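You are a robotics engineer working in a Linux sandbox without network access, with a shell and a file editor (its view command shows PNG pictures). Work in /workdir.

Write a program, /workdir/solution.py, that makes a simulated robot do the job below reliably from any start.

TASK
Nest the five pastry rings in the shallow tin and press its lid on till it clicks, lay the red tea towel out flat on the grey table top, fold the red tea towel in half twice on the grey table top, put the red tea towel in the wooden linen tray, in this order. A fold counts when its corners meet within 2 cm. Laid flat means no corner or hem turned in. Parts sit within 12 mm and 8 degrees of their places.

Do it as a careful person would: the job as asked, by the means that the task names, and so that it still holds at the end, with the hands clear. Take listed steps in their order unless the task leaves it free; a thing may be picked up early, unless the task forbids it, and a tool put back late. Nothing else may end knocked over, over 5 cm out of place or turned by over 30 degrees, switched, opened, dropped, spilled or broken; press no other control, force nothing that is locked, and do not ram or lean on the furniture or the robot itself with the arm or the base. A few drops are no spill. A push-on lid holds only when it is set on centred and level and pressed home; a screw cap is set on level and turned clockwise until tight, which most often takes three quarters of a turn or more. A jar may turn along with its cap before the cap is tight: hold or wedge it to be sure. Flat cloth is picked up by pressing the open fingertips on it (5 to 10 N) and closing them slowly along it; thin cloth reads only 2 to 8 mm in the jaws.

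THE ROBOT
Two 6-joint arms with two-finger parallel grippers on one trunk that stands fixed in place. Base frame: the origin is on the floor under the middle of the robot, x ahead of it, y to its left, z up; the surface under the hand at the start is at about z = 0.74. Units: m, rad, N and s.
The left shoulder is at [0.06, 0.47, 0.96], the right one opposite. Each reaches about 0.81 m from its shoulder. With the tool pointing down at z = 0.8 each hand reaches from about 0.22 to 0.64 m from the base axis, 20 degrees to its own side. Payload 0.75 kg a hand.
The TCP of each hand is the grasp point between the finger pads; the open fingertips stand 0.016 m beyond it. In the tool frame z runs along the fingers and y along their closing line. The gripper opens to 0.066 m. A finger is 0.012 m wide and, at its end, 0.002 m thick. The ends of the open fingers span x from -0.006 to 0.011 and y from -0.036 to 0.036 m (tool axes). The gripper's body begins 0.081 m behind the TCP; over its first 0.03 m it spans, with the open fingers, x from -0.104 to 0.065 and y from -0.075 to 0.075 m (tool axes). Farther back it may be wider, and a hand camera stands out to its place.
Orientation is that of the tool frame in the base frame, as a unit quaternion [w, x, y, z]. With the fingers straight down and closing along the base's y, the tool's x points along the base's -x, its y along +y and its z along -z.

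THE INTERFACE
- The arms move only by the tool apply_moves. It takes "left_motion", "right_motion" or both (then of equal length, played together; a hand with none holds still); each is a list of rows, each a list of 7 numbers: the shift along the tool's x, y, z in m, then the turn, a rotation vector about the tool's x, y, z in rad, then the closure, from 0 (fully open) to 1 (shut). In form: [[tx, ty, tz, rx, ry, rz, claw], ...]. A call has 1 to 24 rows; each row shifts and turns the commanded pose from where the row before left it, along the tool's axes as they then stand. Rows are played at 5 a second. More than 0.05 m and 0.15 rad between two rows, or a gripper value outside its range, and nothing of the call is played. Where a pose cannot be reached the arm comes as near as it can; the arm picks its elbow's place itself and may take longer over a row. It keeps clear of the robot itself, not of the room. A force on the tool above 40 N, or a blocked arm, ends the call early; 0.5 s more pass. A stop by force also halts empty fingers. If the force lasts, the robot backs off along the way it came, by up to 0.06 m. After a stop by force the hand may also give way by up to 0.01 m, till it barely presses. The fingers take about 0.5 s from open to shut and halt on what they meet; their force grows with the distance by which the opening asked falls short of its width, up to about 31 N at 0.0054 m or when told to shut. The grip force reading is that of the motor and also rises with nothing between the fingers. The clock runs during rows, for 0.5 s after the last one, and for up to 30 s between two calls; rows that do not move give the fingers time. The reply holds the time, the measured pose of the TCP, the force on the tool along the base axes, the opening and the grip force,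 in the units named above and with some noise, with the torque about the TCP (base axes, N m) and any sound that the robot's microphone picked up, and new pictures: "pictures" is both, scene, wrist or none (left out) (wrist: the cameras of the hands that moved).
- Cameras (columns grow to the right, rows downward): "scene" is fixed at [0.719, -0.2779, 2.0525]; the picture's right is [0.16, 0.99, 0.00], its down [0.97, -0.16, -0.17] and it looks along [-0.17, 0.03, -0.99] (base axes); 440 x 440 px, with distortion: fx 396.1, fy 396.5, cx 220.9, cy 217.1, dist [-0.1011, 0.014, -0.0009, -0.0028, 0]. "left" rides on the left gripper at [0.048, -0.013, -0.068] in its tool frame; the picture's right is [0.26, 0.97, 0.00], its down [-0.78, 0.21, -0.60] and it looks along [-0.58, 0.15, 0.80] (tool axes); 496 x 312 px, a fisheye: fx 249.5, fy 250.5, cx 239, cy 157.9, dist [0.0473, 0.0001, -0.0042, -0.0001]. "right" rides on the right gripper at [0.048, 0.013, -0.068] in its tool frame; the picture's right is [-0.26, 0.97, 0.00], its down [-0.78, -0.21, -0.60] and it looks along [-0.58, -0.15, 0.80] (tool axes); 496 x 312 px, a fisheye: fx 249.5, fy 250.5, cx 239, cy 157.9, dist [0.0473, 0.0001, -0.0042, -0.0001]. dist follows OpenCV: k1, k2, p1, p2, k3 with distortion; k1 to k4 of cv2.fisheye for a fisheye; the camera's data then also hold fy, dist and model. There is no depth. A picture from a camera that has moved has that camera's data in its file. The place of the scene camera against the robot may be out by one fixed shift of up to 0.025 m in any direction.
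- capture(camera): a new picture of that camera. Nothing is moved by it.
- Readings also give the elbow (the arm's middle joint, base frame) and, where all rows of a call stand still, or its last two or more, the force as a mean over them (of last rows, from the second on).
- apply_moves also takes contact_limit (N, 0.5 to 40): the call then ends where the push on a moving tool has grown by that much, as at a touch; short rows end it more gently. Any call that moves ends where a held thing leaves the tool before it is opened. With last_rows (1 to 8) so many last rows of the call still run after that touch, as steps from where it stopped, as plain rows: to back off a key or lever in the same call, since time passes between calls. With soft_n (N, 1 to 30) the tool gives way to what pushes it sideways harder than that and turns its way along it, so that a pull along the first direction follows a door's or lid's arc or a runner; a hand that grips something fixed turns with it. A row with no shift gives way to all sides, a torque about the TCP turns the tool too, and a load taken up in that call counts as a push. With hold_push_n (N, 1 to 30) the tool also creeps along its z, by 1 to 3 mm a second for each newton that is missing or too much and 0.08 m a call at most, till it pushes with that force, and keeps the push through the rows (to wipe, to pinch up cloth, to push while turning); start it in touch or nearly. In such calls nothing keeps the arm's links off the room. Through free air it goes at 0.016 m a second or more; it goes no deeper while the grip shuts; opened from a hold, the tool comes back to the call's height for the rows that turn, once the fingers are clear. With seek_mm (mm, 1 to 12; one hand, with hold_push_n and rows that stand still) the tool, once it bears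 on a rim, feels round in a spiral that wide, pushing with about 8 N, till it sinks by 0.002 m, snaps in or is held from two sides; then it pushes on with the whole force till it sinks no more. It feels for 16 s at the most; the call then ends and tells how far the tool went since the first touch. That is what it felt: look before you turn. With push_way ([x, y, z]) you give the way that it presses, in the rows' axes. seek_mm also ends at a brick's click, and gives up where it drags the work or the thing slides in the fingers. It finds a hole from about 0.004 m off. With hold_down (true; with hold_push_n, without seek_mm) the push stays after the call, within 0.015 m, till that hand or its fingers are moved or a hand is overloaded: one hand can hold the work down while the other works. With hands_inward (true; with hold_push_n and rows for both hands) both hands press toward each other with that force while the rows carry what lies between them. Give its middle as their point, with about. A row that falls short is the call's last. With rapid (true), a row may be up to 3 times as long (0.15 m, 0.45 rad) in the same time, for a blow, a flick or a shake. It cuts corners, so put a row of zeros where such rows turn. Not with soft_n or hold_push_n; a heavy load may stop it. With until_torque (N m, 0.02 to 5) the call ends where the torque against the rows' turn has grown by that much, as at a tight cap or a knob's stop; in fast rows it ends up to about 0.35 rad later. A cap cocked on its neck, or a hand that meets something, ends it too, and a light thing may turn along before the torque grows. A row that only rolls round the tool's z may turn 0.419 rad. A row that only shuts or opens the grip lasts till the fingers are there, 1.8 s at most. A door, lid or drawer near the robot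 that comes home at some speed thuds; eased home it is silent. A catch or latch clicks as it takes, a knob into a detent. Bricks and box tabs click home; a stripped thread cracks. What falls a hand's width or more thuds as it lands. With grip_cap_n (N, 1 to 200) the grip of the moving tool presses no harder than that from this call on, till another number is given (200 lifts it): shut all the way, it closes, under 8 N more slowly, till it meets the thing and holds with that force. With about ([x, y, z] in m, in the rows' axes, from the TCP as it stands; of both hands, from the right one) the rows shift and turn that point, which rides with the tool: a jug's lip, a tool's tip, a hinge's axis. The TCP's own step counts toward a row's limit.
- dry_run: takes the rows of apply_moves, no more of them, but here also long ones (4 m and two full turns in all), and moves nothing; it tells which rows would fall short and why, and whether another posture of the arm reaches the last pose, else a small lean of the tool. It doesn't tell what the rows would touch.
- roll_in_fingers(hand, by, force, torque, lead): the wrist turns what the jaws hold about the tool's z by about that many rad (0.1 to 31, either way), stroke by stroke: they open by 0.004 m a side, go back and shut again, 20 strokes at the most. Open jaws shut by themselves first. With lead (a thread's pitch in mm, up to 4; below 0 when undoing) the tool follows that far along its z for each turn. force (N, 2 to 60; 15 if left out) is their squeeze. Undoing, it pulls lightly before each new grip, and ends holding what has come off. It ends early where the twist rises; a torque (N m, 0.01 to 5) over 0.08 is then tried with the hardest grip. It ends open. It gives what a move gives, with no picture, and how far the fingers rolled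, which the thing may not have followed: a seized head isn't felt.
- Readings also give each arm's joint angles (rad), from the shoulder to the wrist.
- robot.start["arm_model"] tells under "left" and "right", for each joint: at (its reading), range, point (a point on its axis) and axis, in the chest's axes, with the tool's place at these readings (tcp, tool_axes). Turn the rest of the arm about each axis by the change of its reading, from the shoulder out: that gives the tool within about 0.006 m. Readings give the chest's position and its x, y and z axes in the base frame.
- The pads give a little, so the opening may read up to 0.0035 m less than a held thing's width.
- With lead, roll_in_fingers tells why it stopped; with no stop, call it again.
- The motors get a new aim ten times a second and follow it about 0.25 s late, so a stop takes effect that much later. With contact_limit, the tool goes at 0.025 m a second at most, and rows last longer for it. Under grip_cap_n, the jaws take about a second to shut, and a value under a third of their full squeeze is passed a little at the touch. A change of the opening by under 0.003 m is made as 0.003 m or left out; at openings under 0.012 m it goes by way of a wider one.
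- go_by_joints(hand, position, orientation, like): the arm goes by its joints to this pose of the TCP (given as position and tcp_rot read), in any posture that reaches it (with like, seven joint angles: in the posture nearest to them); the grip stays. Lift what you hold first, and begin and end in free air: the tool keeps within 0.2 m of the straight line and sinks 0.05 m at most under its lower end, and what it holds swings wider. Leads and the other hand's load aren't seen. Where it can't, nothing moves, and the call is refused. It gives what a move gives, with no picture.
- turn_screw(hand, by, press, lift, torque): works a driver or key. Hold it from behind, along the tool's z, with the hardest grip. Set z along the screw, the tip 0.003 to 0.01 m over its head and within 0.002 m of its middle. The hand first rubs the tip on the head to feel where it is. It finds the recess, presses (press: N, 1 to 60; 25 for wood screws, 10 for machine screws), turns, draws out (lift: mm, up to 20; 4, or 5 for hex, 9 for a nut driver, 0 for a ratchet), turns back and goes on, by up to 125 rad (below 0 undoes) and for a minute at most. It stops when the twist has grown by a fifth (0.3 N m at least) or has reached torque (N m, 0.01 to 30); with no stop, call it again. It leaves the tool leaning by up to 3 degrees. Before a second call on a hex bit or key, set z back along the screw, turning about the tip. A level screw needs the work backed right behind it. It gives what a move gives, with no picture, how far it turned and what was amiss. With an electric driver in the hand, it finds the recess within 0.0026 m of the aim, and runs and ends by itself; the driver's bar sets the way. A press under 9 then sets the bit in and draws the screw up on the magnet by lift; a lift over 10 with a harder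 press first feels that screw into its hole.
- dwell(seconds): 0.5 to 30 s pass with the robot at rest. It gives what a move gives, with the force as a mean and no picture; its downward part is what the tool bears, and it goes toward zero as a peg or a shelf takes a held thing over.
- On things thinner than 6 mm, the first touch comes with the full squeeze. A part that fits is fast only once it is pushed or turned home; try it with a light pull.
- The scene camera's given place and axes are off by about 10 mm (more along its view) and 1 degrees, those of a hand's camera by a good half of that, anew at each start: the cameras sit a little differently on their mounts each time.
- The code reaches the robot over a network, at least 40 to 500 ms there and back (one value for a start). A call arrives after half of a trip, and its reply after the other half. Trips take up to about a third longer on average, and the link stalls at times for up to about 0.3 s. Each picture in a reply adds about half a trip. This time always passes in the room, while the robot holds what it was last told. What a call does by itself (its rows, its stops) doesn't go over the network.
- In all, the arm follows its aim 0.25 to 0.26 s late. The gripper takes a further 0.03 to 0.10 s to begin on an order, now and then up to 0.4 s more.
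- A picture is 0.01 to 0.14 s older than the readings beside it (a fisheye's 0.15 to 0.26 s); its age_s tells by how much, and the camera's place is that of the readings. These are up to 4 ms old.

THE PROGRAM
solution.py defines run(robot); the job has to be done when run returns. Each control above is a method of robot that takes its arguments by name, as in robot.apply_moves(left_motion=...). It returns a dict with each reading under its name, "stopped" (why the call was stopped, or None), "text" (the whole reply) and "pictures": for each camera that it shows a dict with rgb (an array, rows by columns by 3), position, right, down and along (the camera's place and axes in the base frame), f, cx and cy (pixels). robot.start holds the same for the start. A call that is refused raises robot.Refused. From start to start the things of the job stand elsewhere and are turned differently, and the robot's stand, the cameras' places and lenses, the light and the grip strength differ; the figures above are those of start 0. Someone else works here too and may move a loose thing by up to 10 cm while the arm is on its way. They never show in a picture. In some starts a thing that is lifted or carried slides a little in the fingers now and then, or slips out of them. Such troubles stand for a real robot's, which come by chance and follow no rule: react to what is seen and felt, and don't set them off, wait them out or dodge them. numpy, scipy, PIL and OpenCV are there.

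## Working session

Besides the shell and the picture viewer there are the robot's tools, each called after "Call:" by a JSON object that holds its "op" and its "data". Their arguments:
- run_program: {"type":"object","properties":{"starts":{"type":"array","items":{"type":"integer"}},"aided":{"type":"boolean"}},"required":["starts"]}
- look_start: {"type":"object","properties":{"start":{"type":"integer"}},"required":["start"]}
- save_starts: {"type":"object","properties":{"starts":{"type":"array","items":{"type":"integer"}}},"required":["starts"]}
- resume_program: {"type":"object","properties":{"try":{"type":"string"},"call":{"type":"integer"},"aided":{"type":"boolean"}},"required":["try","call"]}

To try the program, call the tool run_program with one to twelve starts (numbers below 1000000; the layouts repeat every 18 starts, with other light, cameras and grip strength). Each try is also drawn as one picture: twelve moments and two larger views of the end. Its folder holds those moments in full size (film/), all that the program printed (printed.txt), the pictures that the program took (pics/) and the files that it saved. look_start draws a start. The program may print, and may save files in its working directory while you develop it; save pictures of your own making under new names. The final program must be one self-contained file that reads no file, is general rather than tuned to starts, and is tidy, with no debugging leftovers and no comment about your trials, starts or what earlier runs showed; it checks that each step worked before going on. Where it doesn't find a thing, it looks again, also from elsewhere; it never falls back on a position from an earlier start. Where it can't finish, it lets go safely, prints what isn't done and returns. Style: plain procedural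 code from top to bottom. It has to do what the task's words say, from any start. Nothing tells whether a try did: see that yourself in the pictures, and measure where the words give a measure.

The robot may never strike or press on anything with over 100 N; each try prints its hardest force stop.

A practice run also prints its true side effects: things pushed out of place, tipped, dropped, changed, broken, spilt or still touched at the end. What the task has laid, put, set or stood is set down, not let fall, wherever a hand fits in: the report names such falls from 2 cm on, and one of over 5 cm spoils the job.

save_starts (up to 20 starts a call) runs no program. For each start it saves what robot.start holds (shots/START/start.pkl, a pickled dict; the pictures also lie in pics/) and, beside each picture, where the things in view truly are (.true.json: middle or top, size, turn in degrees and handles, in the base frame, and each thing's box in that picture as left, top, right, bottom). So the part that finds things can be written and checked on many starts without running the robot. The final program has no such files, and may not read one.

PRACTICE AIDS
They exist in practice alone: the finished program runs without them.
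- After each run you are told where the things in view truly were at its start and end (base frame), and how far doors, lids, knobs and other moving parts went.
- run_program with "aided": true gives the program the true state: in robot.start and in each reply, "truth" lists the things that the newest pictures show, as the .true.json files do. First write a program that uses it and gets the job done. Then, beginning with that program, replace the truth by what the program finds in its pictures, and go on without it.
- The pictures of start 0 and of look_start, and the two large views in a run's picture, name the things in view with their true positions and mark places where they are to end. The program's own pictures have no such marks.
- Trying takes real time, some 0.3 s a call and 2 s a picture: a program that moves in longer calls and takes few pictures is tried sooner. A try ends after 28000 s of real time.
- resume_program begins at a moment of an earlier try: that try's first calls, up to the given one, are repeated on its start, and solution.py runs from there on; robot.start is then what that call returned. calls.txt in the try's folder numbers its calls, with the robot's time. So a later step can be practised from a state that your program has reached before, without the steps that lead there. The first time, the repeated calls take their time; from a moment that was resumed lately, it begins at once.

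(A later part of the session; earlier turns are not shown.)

```bash
cd /workdir && cat exp/cloth7.py exp/view.py; for e in 16 28 33 36; do echo "#### e$e"; cat exp/e$e.py; done
```

```text
def finger_heights(h, inward):
    P, R = tool(h)
    across = R[:, 1] * np.sign(R[:, 1] @ inward) * (gap(h) / 2 + 0.001)
    return (P + R @ PAD - across)[2], (P + R @ PAD + across)[2]     # outer, inner
def press_all(poses, force):
    aims = {h: p + 0.002 * UP for h, (p, R) in poses.items()}; todo = list(aims)
    for _ in range(8):
        travel({h: [(aims[h], poses[h][1])] for h in todo}, speed=0.07)
        for h in list(todo):
            missing = force + 3.5 - S['reading'][h + '_contact_force'][2]
            give = 0.0002 + 0.003 * norm((aims[h] - shoulder(h))[:2]) ** 2
            if missing < 1.5 or h in S['adrift']: todo.remove(h)
            else: aims[h] = aims[h] - UP * min(missing * give, 0.008)
        if not todo: break
    return aims
def rock(inward, angles):
    # turn the commanded poses about the fingertips; a positive angle lowers the outer finger
    paths = {}
    for h, a in angles.items():
        p, R = S['command'][h]
        Q = rot(a * np.cross(inward[h], UP)) @ R
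        paths[h] = [(p + R @ PAD - Q @ PAD, Q)]
    play(paths)
def gather(grips, width=0.044, force=8, favour=0.0001, follow=1.0):
    # grips: hand -> (place of the middle between the fingertips, axes, inward direction)
    poses = {h: (p - R @ PAD, R) for h, (p, R, d) in grips.items()}
    inward = {h: g[2] for h, g in grips.items()}
    travel({h: [(p + 0.06 * UP, R)] for h, (p, R) in poses.items()}, claws={h: claw_for(width) for h in poses})
    settle_all({h: (p + 0.02 * UP, R) for h, (p, R) in poses.items()}, within=0.0015, tries=2)
    press_all(poses, force)
    first = {h: np.subtract(*finger_heights(h, inward[h])) for h in grips}
    rock(inward, {h: 0.06 for h in grips}); outer = {h: finger_heights(h, inward[h]) for h in grips}
    rock(inward, {h: -0.12 for h in grips}); inner = {h: finger_heights(h, inward[h]) for h in grips}
    want = {h: outer[h][0] - inner[h][1] - favour for h in grips}
    for k in range(4):
        miss = {h: (np.subtract(*finger_heights(h, inward[h])) - want[h]) / (gap(h) + 0.002) for h in grips}
        miss = {h: m for h, m in miss.items() if abs(m) > 0.004}
        if not miss: break
        rock(inward, miss)
    for h in grips:
        print('rock', h, 'first %.2f want %.2f got %.2f' % (1000 * first[h], 1000 * want[h], 1000 * np.subtract(*finger_heights(h, inward[h]))), np.round(outer[h], 4), np.round(inner[h], 4), k, 'off', ((tips(h) - grips[h][0]) * 1000).round(1), S['reading'][h + '_contact_force'], S['reading'][h + '_ft_torque'])
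        look(h)
    start = {h: tips(h) + inward[h] * gap(h) / 2 for h in grips}
    steps = list(np.linspace(width, 0.012, 9)[1:]) + [0.006, 0.003, 0.003]
    base = dict(S['command'])
    play({h: [(base[h][0] + 0.001 * (k % 2) * UP + follow * inward[h] * (width - w) / 2, base[h][1]) for k, w in enumerate(steps)] for h in grips}, {h: [claw_for(w) for w in steps[:8]] + [1, 1, 1] for h in grips})
    for h in grips: print('shut', h, gap(h), S['reading'][h + '_grip_force'], 'inner finger moved', ((tips(h) + inward[h] * gap(h) / 2 - start[h]) @ inward[h] * 1000).round(1))
    for _ in range(3):
        weak = [h for h in poses if S['reading'][h + '_grip_force'] < 14 or gap(h) > 0.008]
        if not weak: break
        work_all(weak, [claw_for(max(0.0035, max(gap(h) for h in weak) + 0.0005))] * 2)
        work_all(weak, [1, 1])
    here = {h: tips(h) for h in grips}
    go_tips({h: [(here[h] + 0.04 * UP, grips[h][1])] for h in grips}, speed=0.08, rest=1)
    return here
def free_pixels(h):
    return 1 - cv2.dilate(S['fingers'][h], disc(6)).astype(np.float32)
def best_view(h, points, heights=(0.25, 0.3, 0.35), yaws=range(-90, 91, 30)):
    lens = next(v for v in S['views'] if v['hand'] == h)
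    middle, best = points.mean(0), (-9, None)
    free = free_pixels(h); free[:6] = free[-6:] = free[:, :6] = free[:, -6:] = 0
    for yaw in yaws:
        for tilt in (-35, -20, -5, 10):
            R = hand_axes(yaw, tilt)
            for height in heights:
                for dx in (-0.15, -0.075, 0, 0.075):
                    for dy in (-0.12, -0.06, 0, 0.06, 0.12):
                        p = at_height(middle + [dx, dy, 0], S['table'] + height)
                        if p[0] < 0.24 or slack(h, p, R) < 0.1: continue
                        place, axes = true_camera(h, joints_for(h, p, R), S['errors'][h])
                        seen = sample(free, project(dict(lens, place=place, axes=axes), points)) > 0.99
                        d = points - place
                        score = np.mean(seen * (1 + 0.1 * np.log(-d[:, 2] / norm(d) ** 3)))
                        if score > best[0]: best = (score, (p, R), seen.mean(), yaw, tilt)
    print('view', h, best[0], best[1][0], best[2:])
    return best[1]
def patch(low, high, n=7):
    x, y = np.meshgrid(np.linspace(low[0], high[0], n), np.linspace(low[1], high[1], n))
    return np.c_[x.ravel(), y.ravel(), np.full(n * n, S['table'])]
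#### e16
def run(robot):
    restore(robot, '/workdir/runs/017_start7/held.pkl'); fresh()
    y = -0.12; z = S['table']; half = 0.16
    carry([((0.40, y, z + 0.51), half, 0)], rest=8)
    sweep([(x, y, z + u) for x, u in [(0.48, .51), (0.56, .51), (0.64, .51), (0.645, .51), (0.64, .48), (0.62, .41), (0.58, .34), (0.53, .28)]], half)
    towel_truth('swung')
    carry([((0.36, y, z + 0.12), half, 0), ((0.272, y, z + 0.04), half, 0), ((0.292, y, z + 0.008), half, 0)], speed=0.12)
    towel_truth('laid')
    for h in HANDS: unpinch(h, np.array([-0.02, 0, 0]))
    towel_truth('end')
    overview('top')
    c = towel_truth('flat'); save('flat')
    for h, a, b in (('right', 1, 2), ('left', 0, 3)):
        yaw = heading(c[b] - c[a]) - 90 * SIDE[h]
        p = at_height((c[a] + c[b]) / 2 + 0.014 * level(yaw), z)
        R = level_axes(h, p, yaw)
        move(h, p - R @ PAD + 0.08 * UP, R)
        print(pinch(h, p, R, 0.054, 8))
    c = towel_truth('pinched'); save('mid')
    carry([((0.45, y, z + 0.15), half, 0), ((0.43, y, z + 0.3), half, 0)], rest=4)
    c = towel_truth('hang'); save('mid_hang')
    carry([((0.43, -0.0, z + 0.3), half, 90)], rest=4)
    c = towel_truth('turned')
    carry([((0.44, -0.01, z + 0.23), half, 90), ((0.44, -0.06, z + 0.19), half, 90), ((0.44, -0.21, z + 0.02), half, 90)], rest=1, speed=0.12)
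    c = towel_truth('laid')
    let_go()
    c = towel_truth('fold 1')
    overview('top')
    save(); savelog()
#### e28
def run(robot):
    rejoin(robot, '029_start7'); fresh()
    z = S['table'] = 0.742; y = -0.12
    S['facing'] = {'left': 45, 'right': -45}
    width, inset = 0.044, 0.007
    c = np.array(truth()['red tea towel']['own_corners'])
    grips = {}
    for h, k in (('left', 0), ('right', 1)):
        yaw = S['facing'][h]
        corner, a, b, score = see_corner(h, c[k] + [0.012, 0, 0], yaw, -yaw)
        if corner[0] < 0.245:
            p = corner + [0.025, -0.014 * SIDE[h], 0]
            slide(h, p, p + [0.265 - corner[0], 0, 0], 0)
            corner, a, b, score = see_corner(h, at_height([0.26, c[k, 1]], z), yaw, -yaw)
        d = (a + b) / 2
        p = corner + (inset + width / 2) * level(d)
        R = rot(np.radians(0.7) * np.cross(level(d), UP)) @ hand_axes(d + 90 * SIDE[h])
        print(h, corner, d, p, 'outer lower by', (R[:, 1] * np.sign(R[:, 1] @ level(d)))[2] * width)
        grips[h] = (p, R)
    pinch_all(grips, width)
    c = pairs('pinched'); print(c[0] - tips('left'), c[1] - tips('right'))
    half = held_half(); print(half)
    if min(gap(h) for h in HANDS) < 0.001: save(); savelog(); return
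    half = 0.148
    carry([((0.36, y, z + 0.2), half, 0), ((0.36, y, z + 0.5), half, 0), ((0.27, y, z + 0.5), half, 0), ((0.26, y, z + 0.49), half, 0)], rest=10)
    c = pairs('hang'); print(c[0] - tips('left'), c[1] - tips('right')); look('left'); look('right')
    sweep([(0.26 + d, y, z + u + 0.01) for d, u in ((0.02, .476), (0.05, .46), (0.08, .435), (.12, .398), (.16, .356), (.2, .315), (.24, .275), (.27, .245), (.285, .235), (.29, .23))], half, 0)
    c = pairs('half laid')
    x = (c[2, 0] + c[3, 0]) / 2; y = (c[2, 1] + c[3, 1]) / 2 + 0.002
    carry([((x + 0.2, y, z + 0.21), half, 0), ((x + 0.13, y, z + 0.15), half, 0), ((x + 0.08, y, z + 0.09), half, 0)], speed=0.15, rest=1)
    c = pairs('near'); look('left'); look('right'); save('near')
    off = {'left': np.array([0.001, 0.002, 0]), 'right': np.array([0.006, 0.003, -0.002])}
    goal = {h: at_height(c[k], 0.749 + 0.018) + off[h] + [0.025, -0.027 * SIDE[h], 0] for h, k in (('left', 3), ('right', 2))}
    R = {h: hand_axes(S['facing'][h]) for h in HANDS}
    go_tips({h: [(goal[h] + [0.008, 0, 0.025], R[h]), (goal[h], R[h])] for h in HANDS}, speed=0.08, rest=1)
    c = pairs('over'); look('left'); look('right')
    jaws({h: 0.05 for h in HANDS}, rows=3)
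    c = pairs('opened'); look('left'); look('right')
    travel({h: [(tool(h)[0] + 0.08 * UP, tool(h)[1])] for h in HANDS}, speed=0.12)
    c = pairs('fold 1'); look('left'); look('right'); snap()
    save(); savelog()
#### e33
def run(robot):
    rejoin(robot, '047_start7'); fresh(); n = variant()
    z = S['table'] = 0.742; y = -0.12
    t = truth()['red tea towel']; c = np.array(t['own_corners'])
    travel({'left': [(np.array([0.48, 0.1, 0.9]), hand_axes(-45))], 'right': [(np.array([0.28, -0.05, 0.9]), hand_axes(-45))]})
    grips = {}; width = 0.048
    for h, guess, inward, side in (('left', np.array([0.52, 0.05, z]), -135, 90), ('right', at_height(c[0], z), -45, 90)):
        corner, a, b, score = look_at_corner(h, guess, inward, side, z + (0.008 if h == 'left' else 0.003))
        d = (a + b) / 2
        inset = 0.003 if h == 'left' else -0.004
        p = at_height(corner, z + 0.003) + (inset + width / 2) * level(d)
        if h == 'right': p += level(d - 90) * (0.0, 0.006, -0.006)[n]
        grips[h] = (p, corner_axes(h, p, d, side), level(d))
    S['facing'] = {'left': 45, 'right': 135}
    gather(grips, width, follow=1.25); look('left'); look('right')
    c = pairs('pinched'); print(c[0] - tips('right'), c[3] - tips('right'))
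    half = held_half(); print(half)
    if min(gap(h) for h in HANDS) < 0.001: save(); savelog(); return
    half = 0.102
    m = (tips('left') + tips('right')) / 2
    carry([((m[0], -0.02, z + 0.15), half, -90), ((m[0], -0.06, z + 0.41), half, -85), ((0.33, y, z + 0.41), half, 0), ((0.27, y, z + 0.38), half, 0), ((0.27, y, z + 0.36), half, 0)], rest=14)
    c = pairs('hang'); print(c.tolist()); look('left'); look('right'); save('hang')
    sweep([(0.27 + d, y, z + u) for d, u in ((0.02, .35), (0.05, .335), (0.08, .31), (.12, .272), (.16, .23), (.2, .19), (.24, .15), (.265, .128), (.275, .12))], half, 0)
    c = pairs('half laid'); print(c.tolist())
    x = c[1:3, 0].mean(); y = c[1:3, 1].mean() + 0.003 + 0.122
    carry([((x + 0.16, y, z + 0.13), half, 0), ((x + 0.08, y, z + 0.09), half, 0)], speed=0.15, rest=1)
    c = pairs('near'); look('left'); look('right'); save('near')
    guess = tips('left') + [-0.08, 0.025, -0.09]
    ch = chart(S['pics'][-2], guess - 0.11, guess + 0.11, z + 0.006); k = find_corner(ch, guess, -45); draw_chart(ch, [k]); print('left bottom corner', k)
    goal = {'right': at_height(c[1:3].mean(0), 0.767) + [0.031, 0.026, 0]}
    goal['left'] = goal['right'] + [k[0][0] + 0.025 - goal['right'][0], 2 * half, 0.002]
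    R = {h: hand_axes(S['facing'][h]) for h in HANDS}
    go_tips({h: [(goal[h] + [0.008, 0, 0.025], R[h]), (goal[h], R[h])] for h in HANDS}, speed=0.08, rest=1)
    c = pairs('over'); print(c.tolist()); look('left'); look('right')
    jaws({h: 0.05 for h in HANDS}, rows=3)
    travel({h: [(tool(h)[0] + 0.08 * UP, tool(h)[1])] for h in HANDS}, speed=0.12)
    c = pairs('fold 2'); print(c.tolist(), spread(c)); look('left'); look('right'); snap()
    save(); savelog()
#### e36
def flip_axes(h, p, yaw, roll):
    if h == 'left': return reaching_axes(h, p, yaw)
    return hand_axes(yaw, 0, roll)
def run(robot):
    rejoin(robot, '047_start7'); fresh(); n = variant()
    z = S['table'] = 0.742
    t = truth()['red tea towel']; c = np.array(t['own_corners'])
    travel({'left': [(np.array([0.48, 0.1, 0.9]), hand_axes(-45))], 'right': [(np.array([0.28, -0.05, 0.9]), hand_axes(-45))]})
    grips = {}; width = (0.056, 0.048, 0.056, 0.048)[n]
    for h, guess, inward, side in (('left', np.array([0.52, 0.05, z]), -135, 90), ('right', at_height(c[0], z), -45, 90)):
        corner, a, b, score = look_at_corner(h, guess, inward, side, z + (0.008 if h == 'left' else 0.003))
        d = (a + b) / 2
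        inset = 0.003 if h == 'left' else -0.003
        p = at_height(corner, z + 0.003) + (inset + width / 2) * level(d)
        grips[h] = (p, corner_axes(h, p, d, side), level(d))
    gather(grips, width, follow=1.25, force=10, favour=-0.0001); look('left'); look('right')
    c = pairs('pinched'); print(c[0] - tips('right'), c[3] - tips('right'))
    if min(gap(h) for h in HANDS) < 0.001: save(); savelog(); return
    X = {h: tips(h)[0] for h in HANDS}; print(X)
    def go(marks, **kw):
        ways = {h: [] for h in HANDS}
        for y, u, yl, yr, roll in marks:
            for h in HANDS:
                p = np.array([X[h], y, z + u]); ways[h].append((p, flip_axes(h, p, yl if h == 'left' else yr, roll)))
        print('slack', [round(min(slack(h, p - R @ PAD, R) for p, R in ways[h]), 2) for h in HANDS])
        go_tips(ways, **kw)
    go([(0.03, 0.1, -30, 20, 0), (0.04, 0.14, -15, 0, 0), (0.065, 0.14, -15, 0, 0)], speed=0.12)
    c = pairs('dragged'); print(c.tolist()); save('dragged')
    e = c[1:3, 1].mean() + 0.003
    roll = (40, 40, 0, 0)[n]; yaw = (0, 0, -45, -45)[n]
    go([(e + 0.2, 0.14, 0, 0, 0), (e + 0.14, 0.13, 0, yaw / 3, roll / 3), (e + 0.09, 0.1, 10, yaw * 2 / 3, roll * 2 / 3)], speed=0.12, rest=1)
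    c = pairs('near'); look('left'); look('right')
    X['right'] = c[1:3, 0].mean() + 0.006 + 0.032; 
    pr = np.array([X['right'], e + 0.033, z + 0.028]); pl = np.array([X['left'], e + 0.04, z + 0.05])
    go_tips({'left': [(pl + [0, 0.02, 0.02], reaching_axes('left', pl + [0, 0.02, 0.02], 20)), (pl, reaching_axes('left', pl, 20))], 'right': [(pr + [0, 0.015, 0.03], hand_axes(yaw, 0, roll)), (pr, hand_axes(yaw, 0, roll))]}, speed=0.08, rest=1)
    print('left', tips('left') - pl, degrees_between(tool('left')[1][:, 2], -UP), 'right z', tool('right')[1][:, 2])
    c = pairs('over'); print(c.tolist()); look('left'); look('right')
    jaws({h: 0.05 for h in HANDS}, rows=3)
    c = pairs('open'); look('left'); look('right')
    travel({h: [(tool(h)[0] + 0.03 * UP - 0.05 * tool(h)[1][:, 2], tool(h)[1])] for h in HANDS}, speed=0.12)
    c = pairs('fold 2'); print(c.tolist(), spread(c)); look('left'); look('right'); snap()
    save(); savelog()
```

```bash
cd /workdir; ls; wc -l src/*.py exp/cloth*.py exp/view.py exp/dev.py; cat build.sh; cat src/10_base.py src/20_motion.py
```

```text
__pycache__
ba.py
build.sh
cal
cam.py
exp
last.sh
lib.py
mont.py
o1
o2
pics
pics.py
runs
rv.py
sc.py
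shots
show.py
solution.py
src
start0
t1.py
t10.py
t11.py
t2.py
t20.py
t21.py
t22.py
t23.py
t24.py
t25.py
t26.py
t3.py
t30.py
t31.py
t32.py
t33.py
t34.py
t35.py
t36.py
t4.py
t40.py
t41.py
t42.py
t43.py
t44.py
t45.py
t46.py
t47.py
t5.py
t50.py
t51.py
t52.py
t53.py
t54.py
t55.py
t56.py
t57.py
t58.py
t59.py
t6.py
t60.py
t61.py
t62.py
t7.py
t8.py
t9.py
tab.py
up.py
v
variant
viz.py
  163 src/10_base.py
  181 src/20_motion.py
  113 src/30_camera.py
  141 src/40_calib.py
   67 src/45_table.py
  232 src/50_round.py
  472 src/60_nest.py
   71 exp/cloth0.py
  163 exp/cloth1.py
   49 exp/cloth2.py
   78 exp/cloth3.py
   22 exp/cloth4.py
   22 exp/cloth5.py
   18 exp/cloth6.py
   55 exp/cloth7.py
   24 exp/view.py
   72 exp/dev.py
 1943 total
#!/bin/bash
# build.sh [exp main]  -> solution.py
cd /workdir
if [ -n "$1" ]; then cat $(ls src/[0-8]*.py) exp/dev.py "$@" > solution.py; else cat src/*.py > solution.py; fi
cat $(ls src/[0-8]*.py) exp/dev.py > lib.py
python3 -m py_compile solution.py
"""Nest the pastry rings in the tin, press its lid on, then spread, fold and put away the tea towel."""
import cv2
import numpy as np
from scipy import ndimage, sparse
from scipy.linalg import block_diag
from scipy.optimize import least_squares
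from scipy.sparse.csgraph import connected_components
from scipy.spatial import cKDTree
from scipy.spatial.transform import Rotation

HANDS = ('left', 'right')
SIDE = {'left': 1.0, 'right': -1.0}
UP = np.array([0.0, 0.0, 1.0])
JAW = 0.066                 # widest opening
TIP = 0.016                 # fingertips beyond the TCP
FINGER = [(0.016, -0.002, 0.009, 0.002), (-0.010, -0.008, 0.012, 0.011), (-0.035, -0.014, 0.016, 0.025),
          (-0.055, -0.020, 0.020, 0.050), (-0.068, -0.030, 0.005, 0.050)]   # sections: z, least x, most x, thickness
GRIPPER = np.array([[x, side * y, -0.081] for x, y in ((0.072, 0.04), (0.02, 0.078), (-0.045, 0.05)) for side in (-1, 1)])
TRUNK = np.array([0.162, 0.91])     # front and top of the platform that the arms stand on
UPPER_ARM = np.array([0.05955, 0.0, 0.3])
FOREARM = 0.3
WRIST = 0.1998
JOINT_LOW = np.array([-2.9, -1.7, 0.25, -2.9, 0.25, -2.9])
JOINT_HIGH = np.array([2.9, 1.195, 3.0, 2.9, 2.15, 2.9])
MID_POSTURE = np.array([0.7, 0.4, 1.4, 0.0, 1.4, 0.7])

S = {}                      # what is known about the robot and the table right now


class Trouble(Exception):
    """A step could not be done."""


# ---------------------------------------------------------------- geometry

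def unit(v):
    v = np.asarray(v, float)
    return v / np.maximum(np.linalg.norm(v, axis=-1, keepdims=True), 1e-12)


def norm(v):
    return np.linalg.norm(v, axis=-1)


def rot(v):
    return cv2.Rodrigues(np.asarray(v, float))[0]


def rotvec(R):
    return Rotation.from_matrix(R).as_rotvec()


def rot_z(a):
    c, s = np.cos(a), np.sin(a)
    return np.array([[c, -s, 0], [s, c, 0], [0, 0, 1.0]])


def rot_y(a):
    c, s = np.cos(a), np.sin(a)
    return np.array([[c, 0, s], [0, 1.0, 0], [-s, 0, c]])


def swing(a, b):
    """The smallest turn that takes direction a to direction b."""
    axis = np.cross(a, b)
    return rot(unit(axis) * np.arctan2(norm(axis), np.dot(a, b)))


def degrees_between(a, b):
    return np.degrees(np.arccos(np.clip(unit(a) @ unit(b), -1, 1)))


def heading(v):
    return np.degrees(np.arctan2(v[1], v[0]))


def level(degrees):
    """The level direction with this heading."""
    return np.array([np.cos(np.radians(degrees)), np.sin(np.radians(degrees)), 0.0])


def at_height(p, z):
    return np.array([p[0], p[1], z])


def hand_axes(yaw=0.0, tilt=0.0, roll=0.0):
    """Fingers down and camera facing heading yaw; tilt swings the fingertips forward (degrees)."""
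    return rot_z(np.radians(yaw)) @ rot_y(-np.radians(tilt)) @ rot([np.radians(roll), 0, 0]) @ np.diag([-1.0, 1.0, -1.0])


# ---------------------------------------------------------------- arm model

def shoulder(h):
    return np.array([0.06, 0.47 * SIDE[h], 0.96])


def forward(h, q):
    """Tool pose of the ideal arm at joint angles q."""
    s = -SIDE[h]
    upper = rot_z(s * q[0]) @ rot_y(q[1])
    fore = upper @ rot_y(q[2])
    R = fore @ rot_z(s * q[3]) @ rot_y(q[4]) @ rot_z(s * q[5])
    return shoulder(h) + upper @ UPPER_ARM + FOREARM * fore[:, 2] + WRIST * R[:, 2], R


def inverse(h, p, R):
    """Joint angles of the ideal arm, elbow up; the arm is stretched toward a pose that is too far."""
    s = -SIDE[h]
    w = p - WRIST * R[:, 2] - shoulder(h)
    turn = np.arctan2(w[1], w[0])
    length, crook = norm(UPPER_ARM), np.arctan2(UPPER_ARM[0], UPPER_ARM[2])
    bend = np.arccos(np.clip((w @ w - length ** 2 - FOREARM ** 2) / (2 * length * FOREARM), -1, 1))
    lean = np.arctan2(np.hypot(w[0], w[1]), w[2]) - np.arctan2(FOREARM * np.sin(bend), length + FOREARM * np.cos(bend))
    M = (rot_z(turn) @ rot_y(lean + bend)).T @ R
    return np.array([s * turn, lean - crook, bend + crook, s * np.arctan2(M[1, 2], M[0, 2]),
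                     np.arccos(np.clip(M[2, 2], -1, 1)), s * np.arctan2(M[2, 1], -M[2, 0])])


def true_tool(h, q, errors):
    """Tool pose at read joint angles q. errors: joint zeros, camera mount, arm base, joint gains (6 each)."""
    p, R = forward(h, q + errors[:6] + errors[18:24] * (q - MID_POSTURE))
    B = rot(errors[15:18])
    return shoulder(h) + errors[12:15] + B @ (p - shoulder(h)), B @ R


def true_camera(h, q, errors):
    p, R = true_tool(h, q, errors)
    place, axes = S['mount'][h]
    return p + R @ (place + errors[6:9]), R @ rot(errors[9:12]) @ axes


def joints_for(h, p, R):
    """The joint readings at which the tool truly has this pose."""
    e = S['errors'][h]
    B = rot(e[15:18])
    q = inverse(h, shoulder(h) + B.T @ (p - shoulder(h) - e[12:15]), B.T @ R)
    return (q - e[:6] + e[18:24] * MID_POSTURE) / (1 + e[18:24])


def slack(h, p, R):
    """How far the joints stay from their ends (rad) and the gripper from the trunk (0.1 m); below 0 is out of reach."""
    q = joints_for(h, p, R)
    p, R = forward(h, q)
    body = p + GRIPPER @ R.T
    return min(np.min(q - JOINT_LOW), np.min(JOINT_HIGH - q), 10 * np.min(np.max(body[:, ::2] - TRUNK, axis=1)))


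def read_pose(h):
    w, x, y, z = S['reading'][h + '_tcp_rot']
    return np.array(S['reading'][h + '_position'], float), Rotation.from_quat([x, y, z, w]).as_matrix()


def read_joints(h):
    return inverse(h, *read_pose(h))


def tool(h):
    """Where the tool truly is."""
    return true_tool(h, read_joints(h), S['errors'][h])


def gap(h):
    return S['reading'][h + '_finger_gap']


# ---------------------------------------------------------------- moving

def call(control, **arguments):
    reply = getattr(S['robot'], control)(**arguments)
    S['reading'] = {**S['reading'], **reply}
    S['heard'] += str(reply.get('heard') or '')
    return reply


def play(paths, claws=None, pictures=None, **options):
    """Send the hands through lists of commanded poses, one pose a row. Returns the last reply."""
    count = len(next(iter(paths.values())))
    for first in range(0, count, 24):
        motions = {}
        for h, poses in paths.items():
            rows = []
            for k in range(first, min(first + 24, count)):
                (p0, R0), (p, R) = S['command'][h], poses[k]
                if claws and h in claws:
                    S['claw'][h] = float(np.clip(claws[h][k], 0, 1))
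                rows.append([float(v) for v in (*(R0.T @ (p - p0)), *rotvec(R0.T @ R), S['claw'][h])])
                S['command'][h] = (p, R)
            motions[h + '_motion'] = rows
        if pictures and first + 24 >= count:
            options['pictures'] = pictures
        reply = call('apply_moves', **motions, **options)
        if reply['stopped'] or 'out of reach' in reply['text']:
            print('a move fell short:', reply['stopped'] or [reply[k] for k in reply if 'out of reach' in k])
            for h in paths:
                S['command'][h] = read_pose(h)
                S['adrift'].add(h)
            break
    return reply


def between(a, b, t):
    return a[0] + t * (b[0] - a[0]), a[1] @ rot(t * rotvec(a[1].T @ b[1]))


def eased(routes, speed, spin=0.6):
    """Rows along routes of commanded poses, with a soft start and end so that the arm does not overshoot."""
    cost = np.max([[max(norm(b[0] - a[0]) / speed, norm(rotvec(a[1].T @ b[1])) / spin, 1e-6)
                    for a, b in zip(route, route[1:])] for route in routes.values()], axis=0)
    marks = np.r_[0, np.cumsum(cost)] / 0.2
    for count in range(1, 400):
        k = np.arange(count)
        pace = np.minimum(1.0, np.minimum((k + 1) / 2.5, ((count - k) / 4.0) ** 1.5))
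        if pace.sum() >= marks[-1]:
            break
    places = np.interp(np.cumsum(pace) / pace.sum() * marks[-1], marks, np.arange(len(marks)))
    index = np.minimum(places.astype(int), len(cost) - 1)
    return {h: [between(route[i], route[i + 1], t - i) for i, t in zip(index, places)] for h, route in routes.items()}


def friction_lead(h, q, ways):
    """How far the command must lie beyond q for the joints to get there, moving these ways (-1 to 1)."""
    load = 1.0 + 2.6 * np.sin(q[1]) + 1.0 * np.sin(q[1] + q[2])
    rising = np.array([-0.006, -0.008 * load, -0.008, -0.006, -0.007, -0.006])
    sinking = np.array([0.006, 0.007, 0.012, 0.006, 0.007, 0.006])
    share = (np.clip(ways, -1, 1) + 1) / 2
    learned = S['lead'][h]
    return (1 - share) * (rising + learned[0]) + share * (sinking + learned[1])


def travel(ways, speed=0.22, claws=None, rest=0, **options):
    """Take the hands through lists of true poses (of equal length)."""
    routes, ends = {}, {}
    for h, poses in ways.items():
        before, last = read_joints(h), tool(h)
        routes[h] = [S['command'][h]]
        for pose in poses:
            q = joints_for(h, *pose)
            share = min(1.0, 0.03 / max(norm(pose[0] - last[0]), 0.2 * norm(rotvec(last[1].T @ pose[1])), 1e-6))
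            near = before if share == 1.0 else joints_for(h, *between(pose, last, share))
            way = np.clip((q - near) / 0.0012, -1, 1)
            routes[h].append(forward(h, q + friction_lead(h, q, way)))
            before, last = q, pose
        ends[h] = (q, way)
    paths = {h: path + path[-1:] * rest for h, path in eased(routes, speed).items()}
    count = len(next(iter(paths.values())))
    reply = play(paths, {h: [c] * count for h, c in (claws or {}).items()}, **options)
    S['last aim'] = ends
    return reply


def move(h, p, R, claw=None, **options):
    return travel({h: [(np.asarray(p, float), R)]}, claws=None if claw is None else {h: claw}, **options)


def settle(h, p, R, within=0.0008, tries=3, **options):
    """Move through free air, then take up what the joints' friction has left over."""
    for _ in range(tries):
        reply = move(h, p, R, **{'speed': 0.1, **options})
        q, way = S['last aim'][h]
        miss = np.clip(q - read_joints(h), -0.012, 0.012) * (np.abs(way) > 0.9)
        S['lead'][h] += np.array([np.where(way < 0, 0.7, 0.3), np.where(way > 0, 0.7, 0.3)]) * miss
        S['lead'][h] = np.clip(S['lead'][h], -0.025, 0.025)
        if norm(tool(h)[0] - p) < within:
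            break
    return reply


def resync(h):
    """Bring the robot's aim and ours together again after a move that fell short."""
    p, R = read_pose(h)
    x, y, z, w = Rotation.from_matrix(R).as_quat()
    try:
        call('go_by_joints', hand=h, position=p.tolist(), orientation=[w, x, y, z])
    except S['robot'].Refused:
        pass
    S['command'][h] = (p, R)
    S['adrift'].discard(h)


def raised(pose, height):
    return at_height(pose[0], max(pose[0][2], height)), pose[1]


def route(h, start, goal):
    """Poses from start to goal, straight in the joints so that none passes its end, and without a dip."""
    a, b = joints_for(h, *start), joints_for(h, *goal)
    steps = np.linspace(0, 1, int(np.abs(b - a).max() / 0.15) + 2)[1:]
    low = min(start[0][2], goal[0][2])
    return [raised(true_tool(h, a + t * (b - a), S['errors'][h]), low) for t in steps]


def fly(h, goal, height, claw=None, **options):
    """Go up to a safe height, across, and down to the goal."""
    if h in S['adrift']:
        resync(h)
    start, end = raised(tool(h), height), raised(goal, height)
    poses = [start] * int(start[0][2] > tool(h)[0][2] + 0.003) + route(h, start, end) + [goal] * int(goal[0][2] < height)
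    return travel({h: poses}, claws=None if claw is None else {h: claw}, **options)


def handiest(h, choices, hindrance=None):
    """Of choices (cost, pose, more places to be reached with its axes), the pose that suits the arm best."""
    best = (np.inf, None)
    for cost, (p, R), places in sorted(choices, key=lambda choice: choice[0]):
        if cost >= best[0]:
            break
        room = min(slack(h, place, R) for place in (p, *places))
        cost += 15 * max(0.0, 0.14 - room) + 50 * max(0.0, 0.04 - room)
        if cost < best[0] and room > 0:
            best = min(best, (cost + (hindrance(p, R) if hindrance else 0), (p, R)), key=lambda choice: choice[0])
    if best[1] is None:
        raise Trouble('a place is out of reach')
    return best[1]


def press_down(h, p, R, force):
    """Lower the aim below this pose until the tool bears so many newtons more than in free air."""
    give = 0.0002 + 0.003 * norm((p - shoulder(h))[:2]) ** 2
    aim = p + 0.002 * UP
    for _ in range(10):
        move(h, aim, R, speed=0.07)
        missing = force + 3.5 - S['reading'][h + '_contact_force'][2]
        if missing < 1.5 or h in S['adrift']:
            break
        aim = aim - UP * min(missing * give, 0.008)
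    return aim


def claw_for(width):
    return 1 - min(width, JAW) / JAW


def jaws(widths, rows=3, **options):
    """Open or shut the fingers gradually while the hands stay."""
    claws = {h: list(np.linspace(S['claw'][h], claw_for(w), rows + 1)[1:]) + [claw_for(w)] for h, w in widths.items()}
    return play({h: [S['command'][h]] * (rows + 1) for h in widths}, claws, **options)


def begin(robot):
    S.update(robot=robot, reading=dict(robot.start), adrift=set(), heard='', held=None, things={})
    S['command'] = {h: read_pose(h) for h in HANDS}
    S['claw'] = {h: claw_for(gap(h)) for h in HANDS}
    S['errors'] = {h: np.zeros(24) for h in HANDS}
    S['lead'] = {h: np.zeros((2, 6)) for h in HANDS}
```

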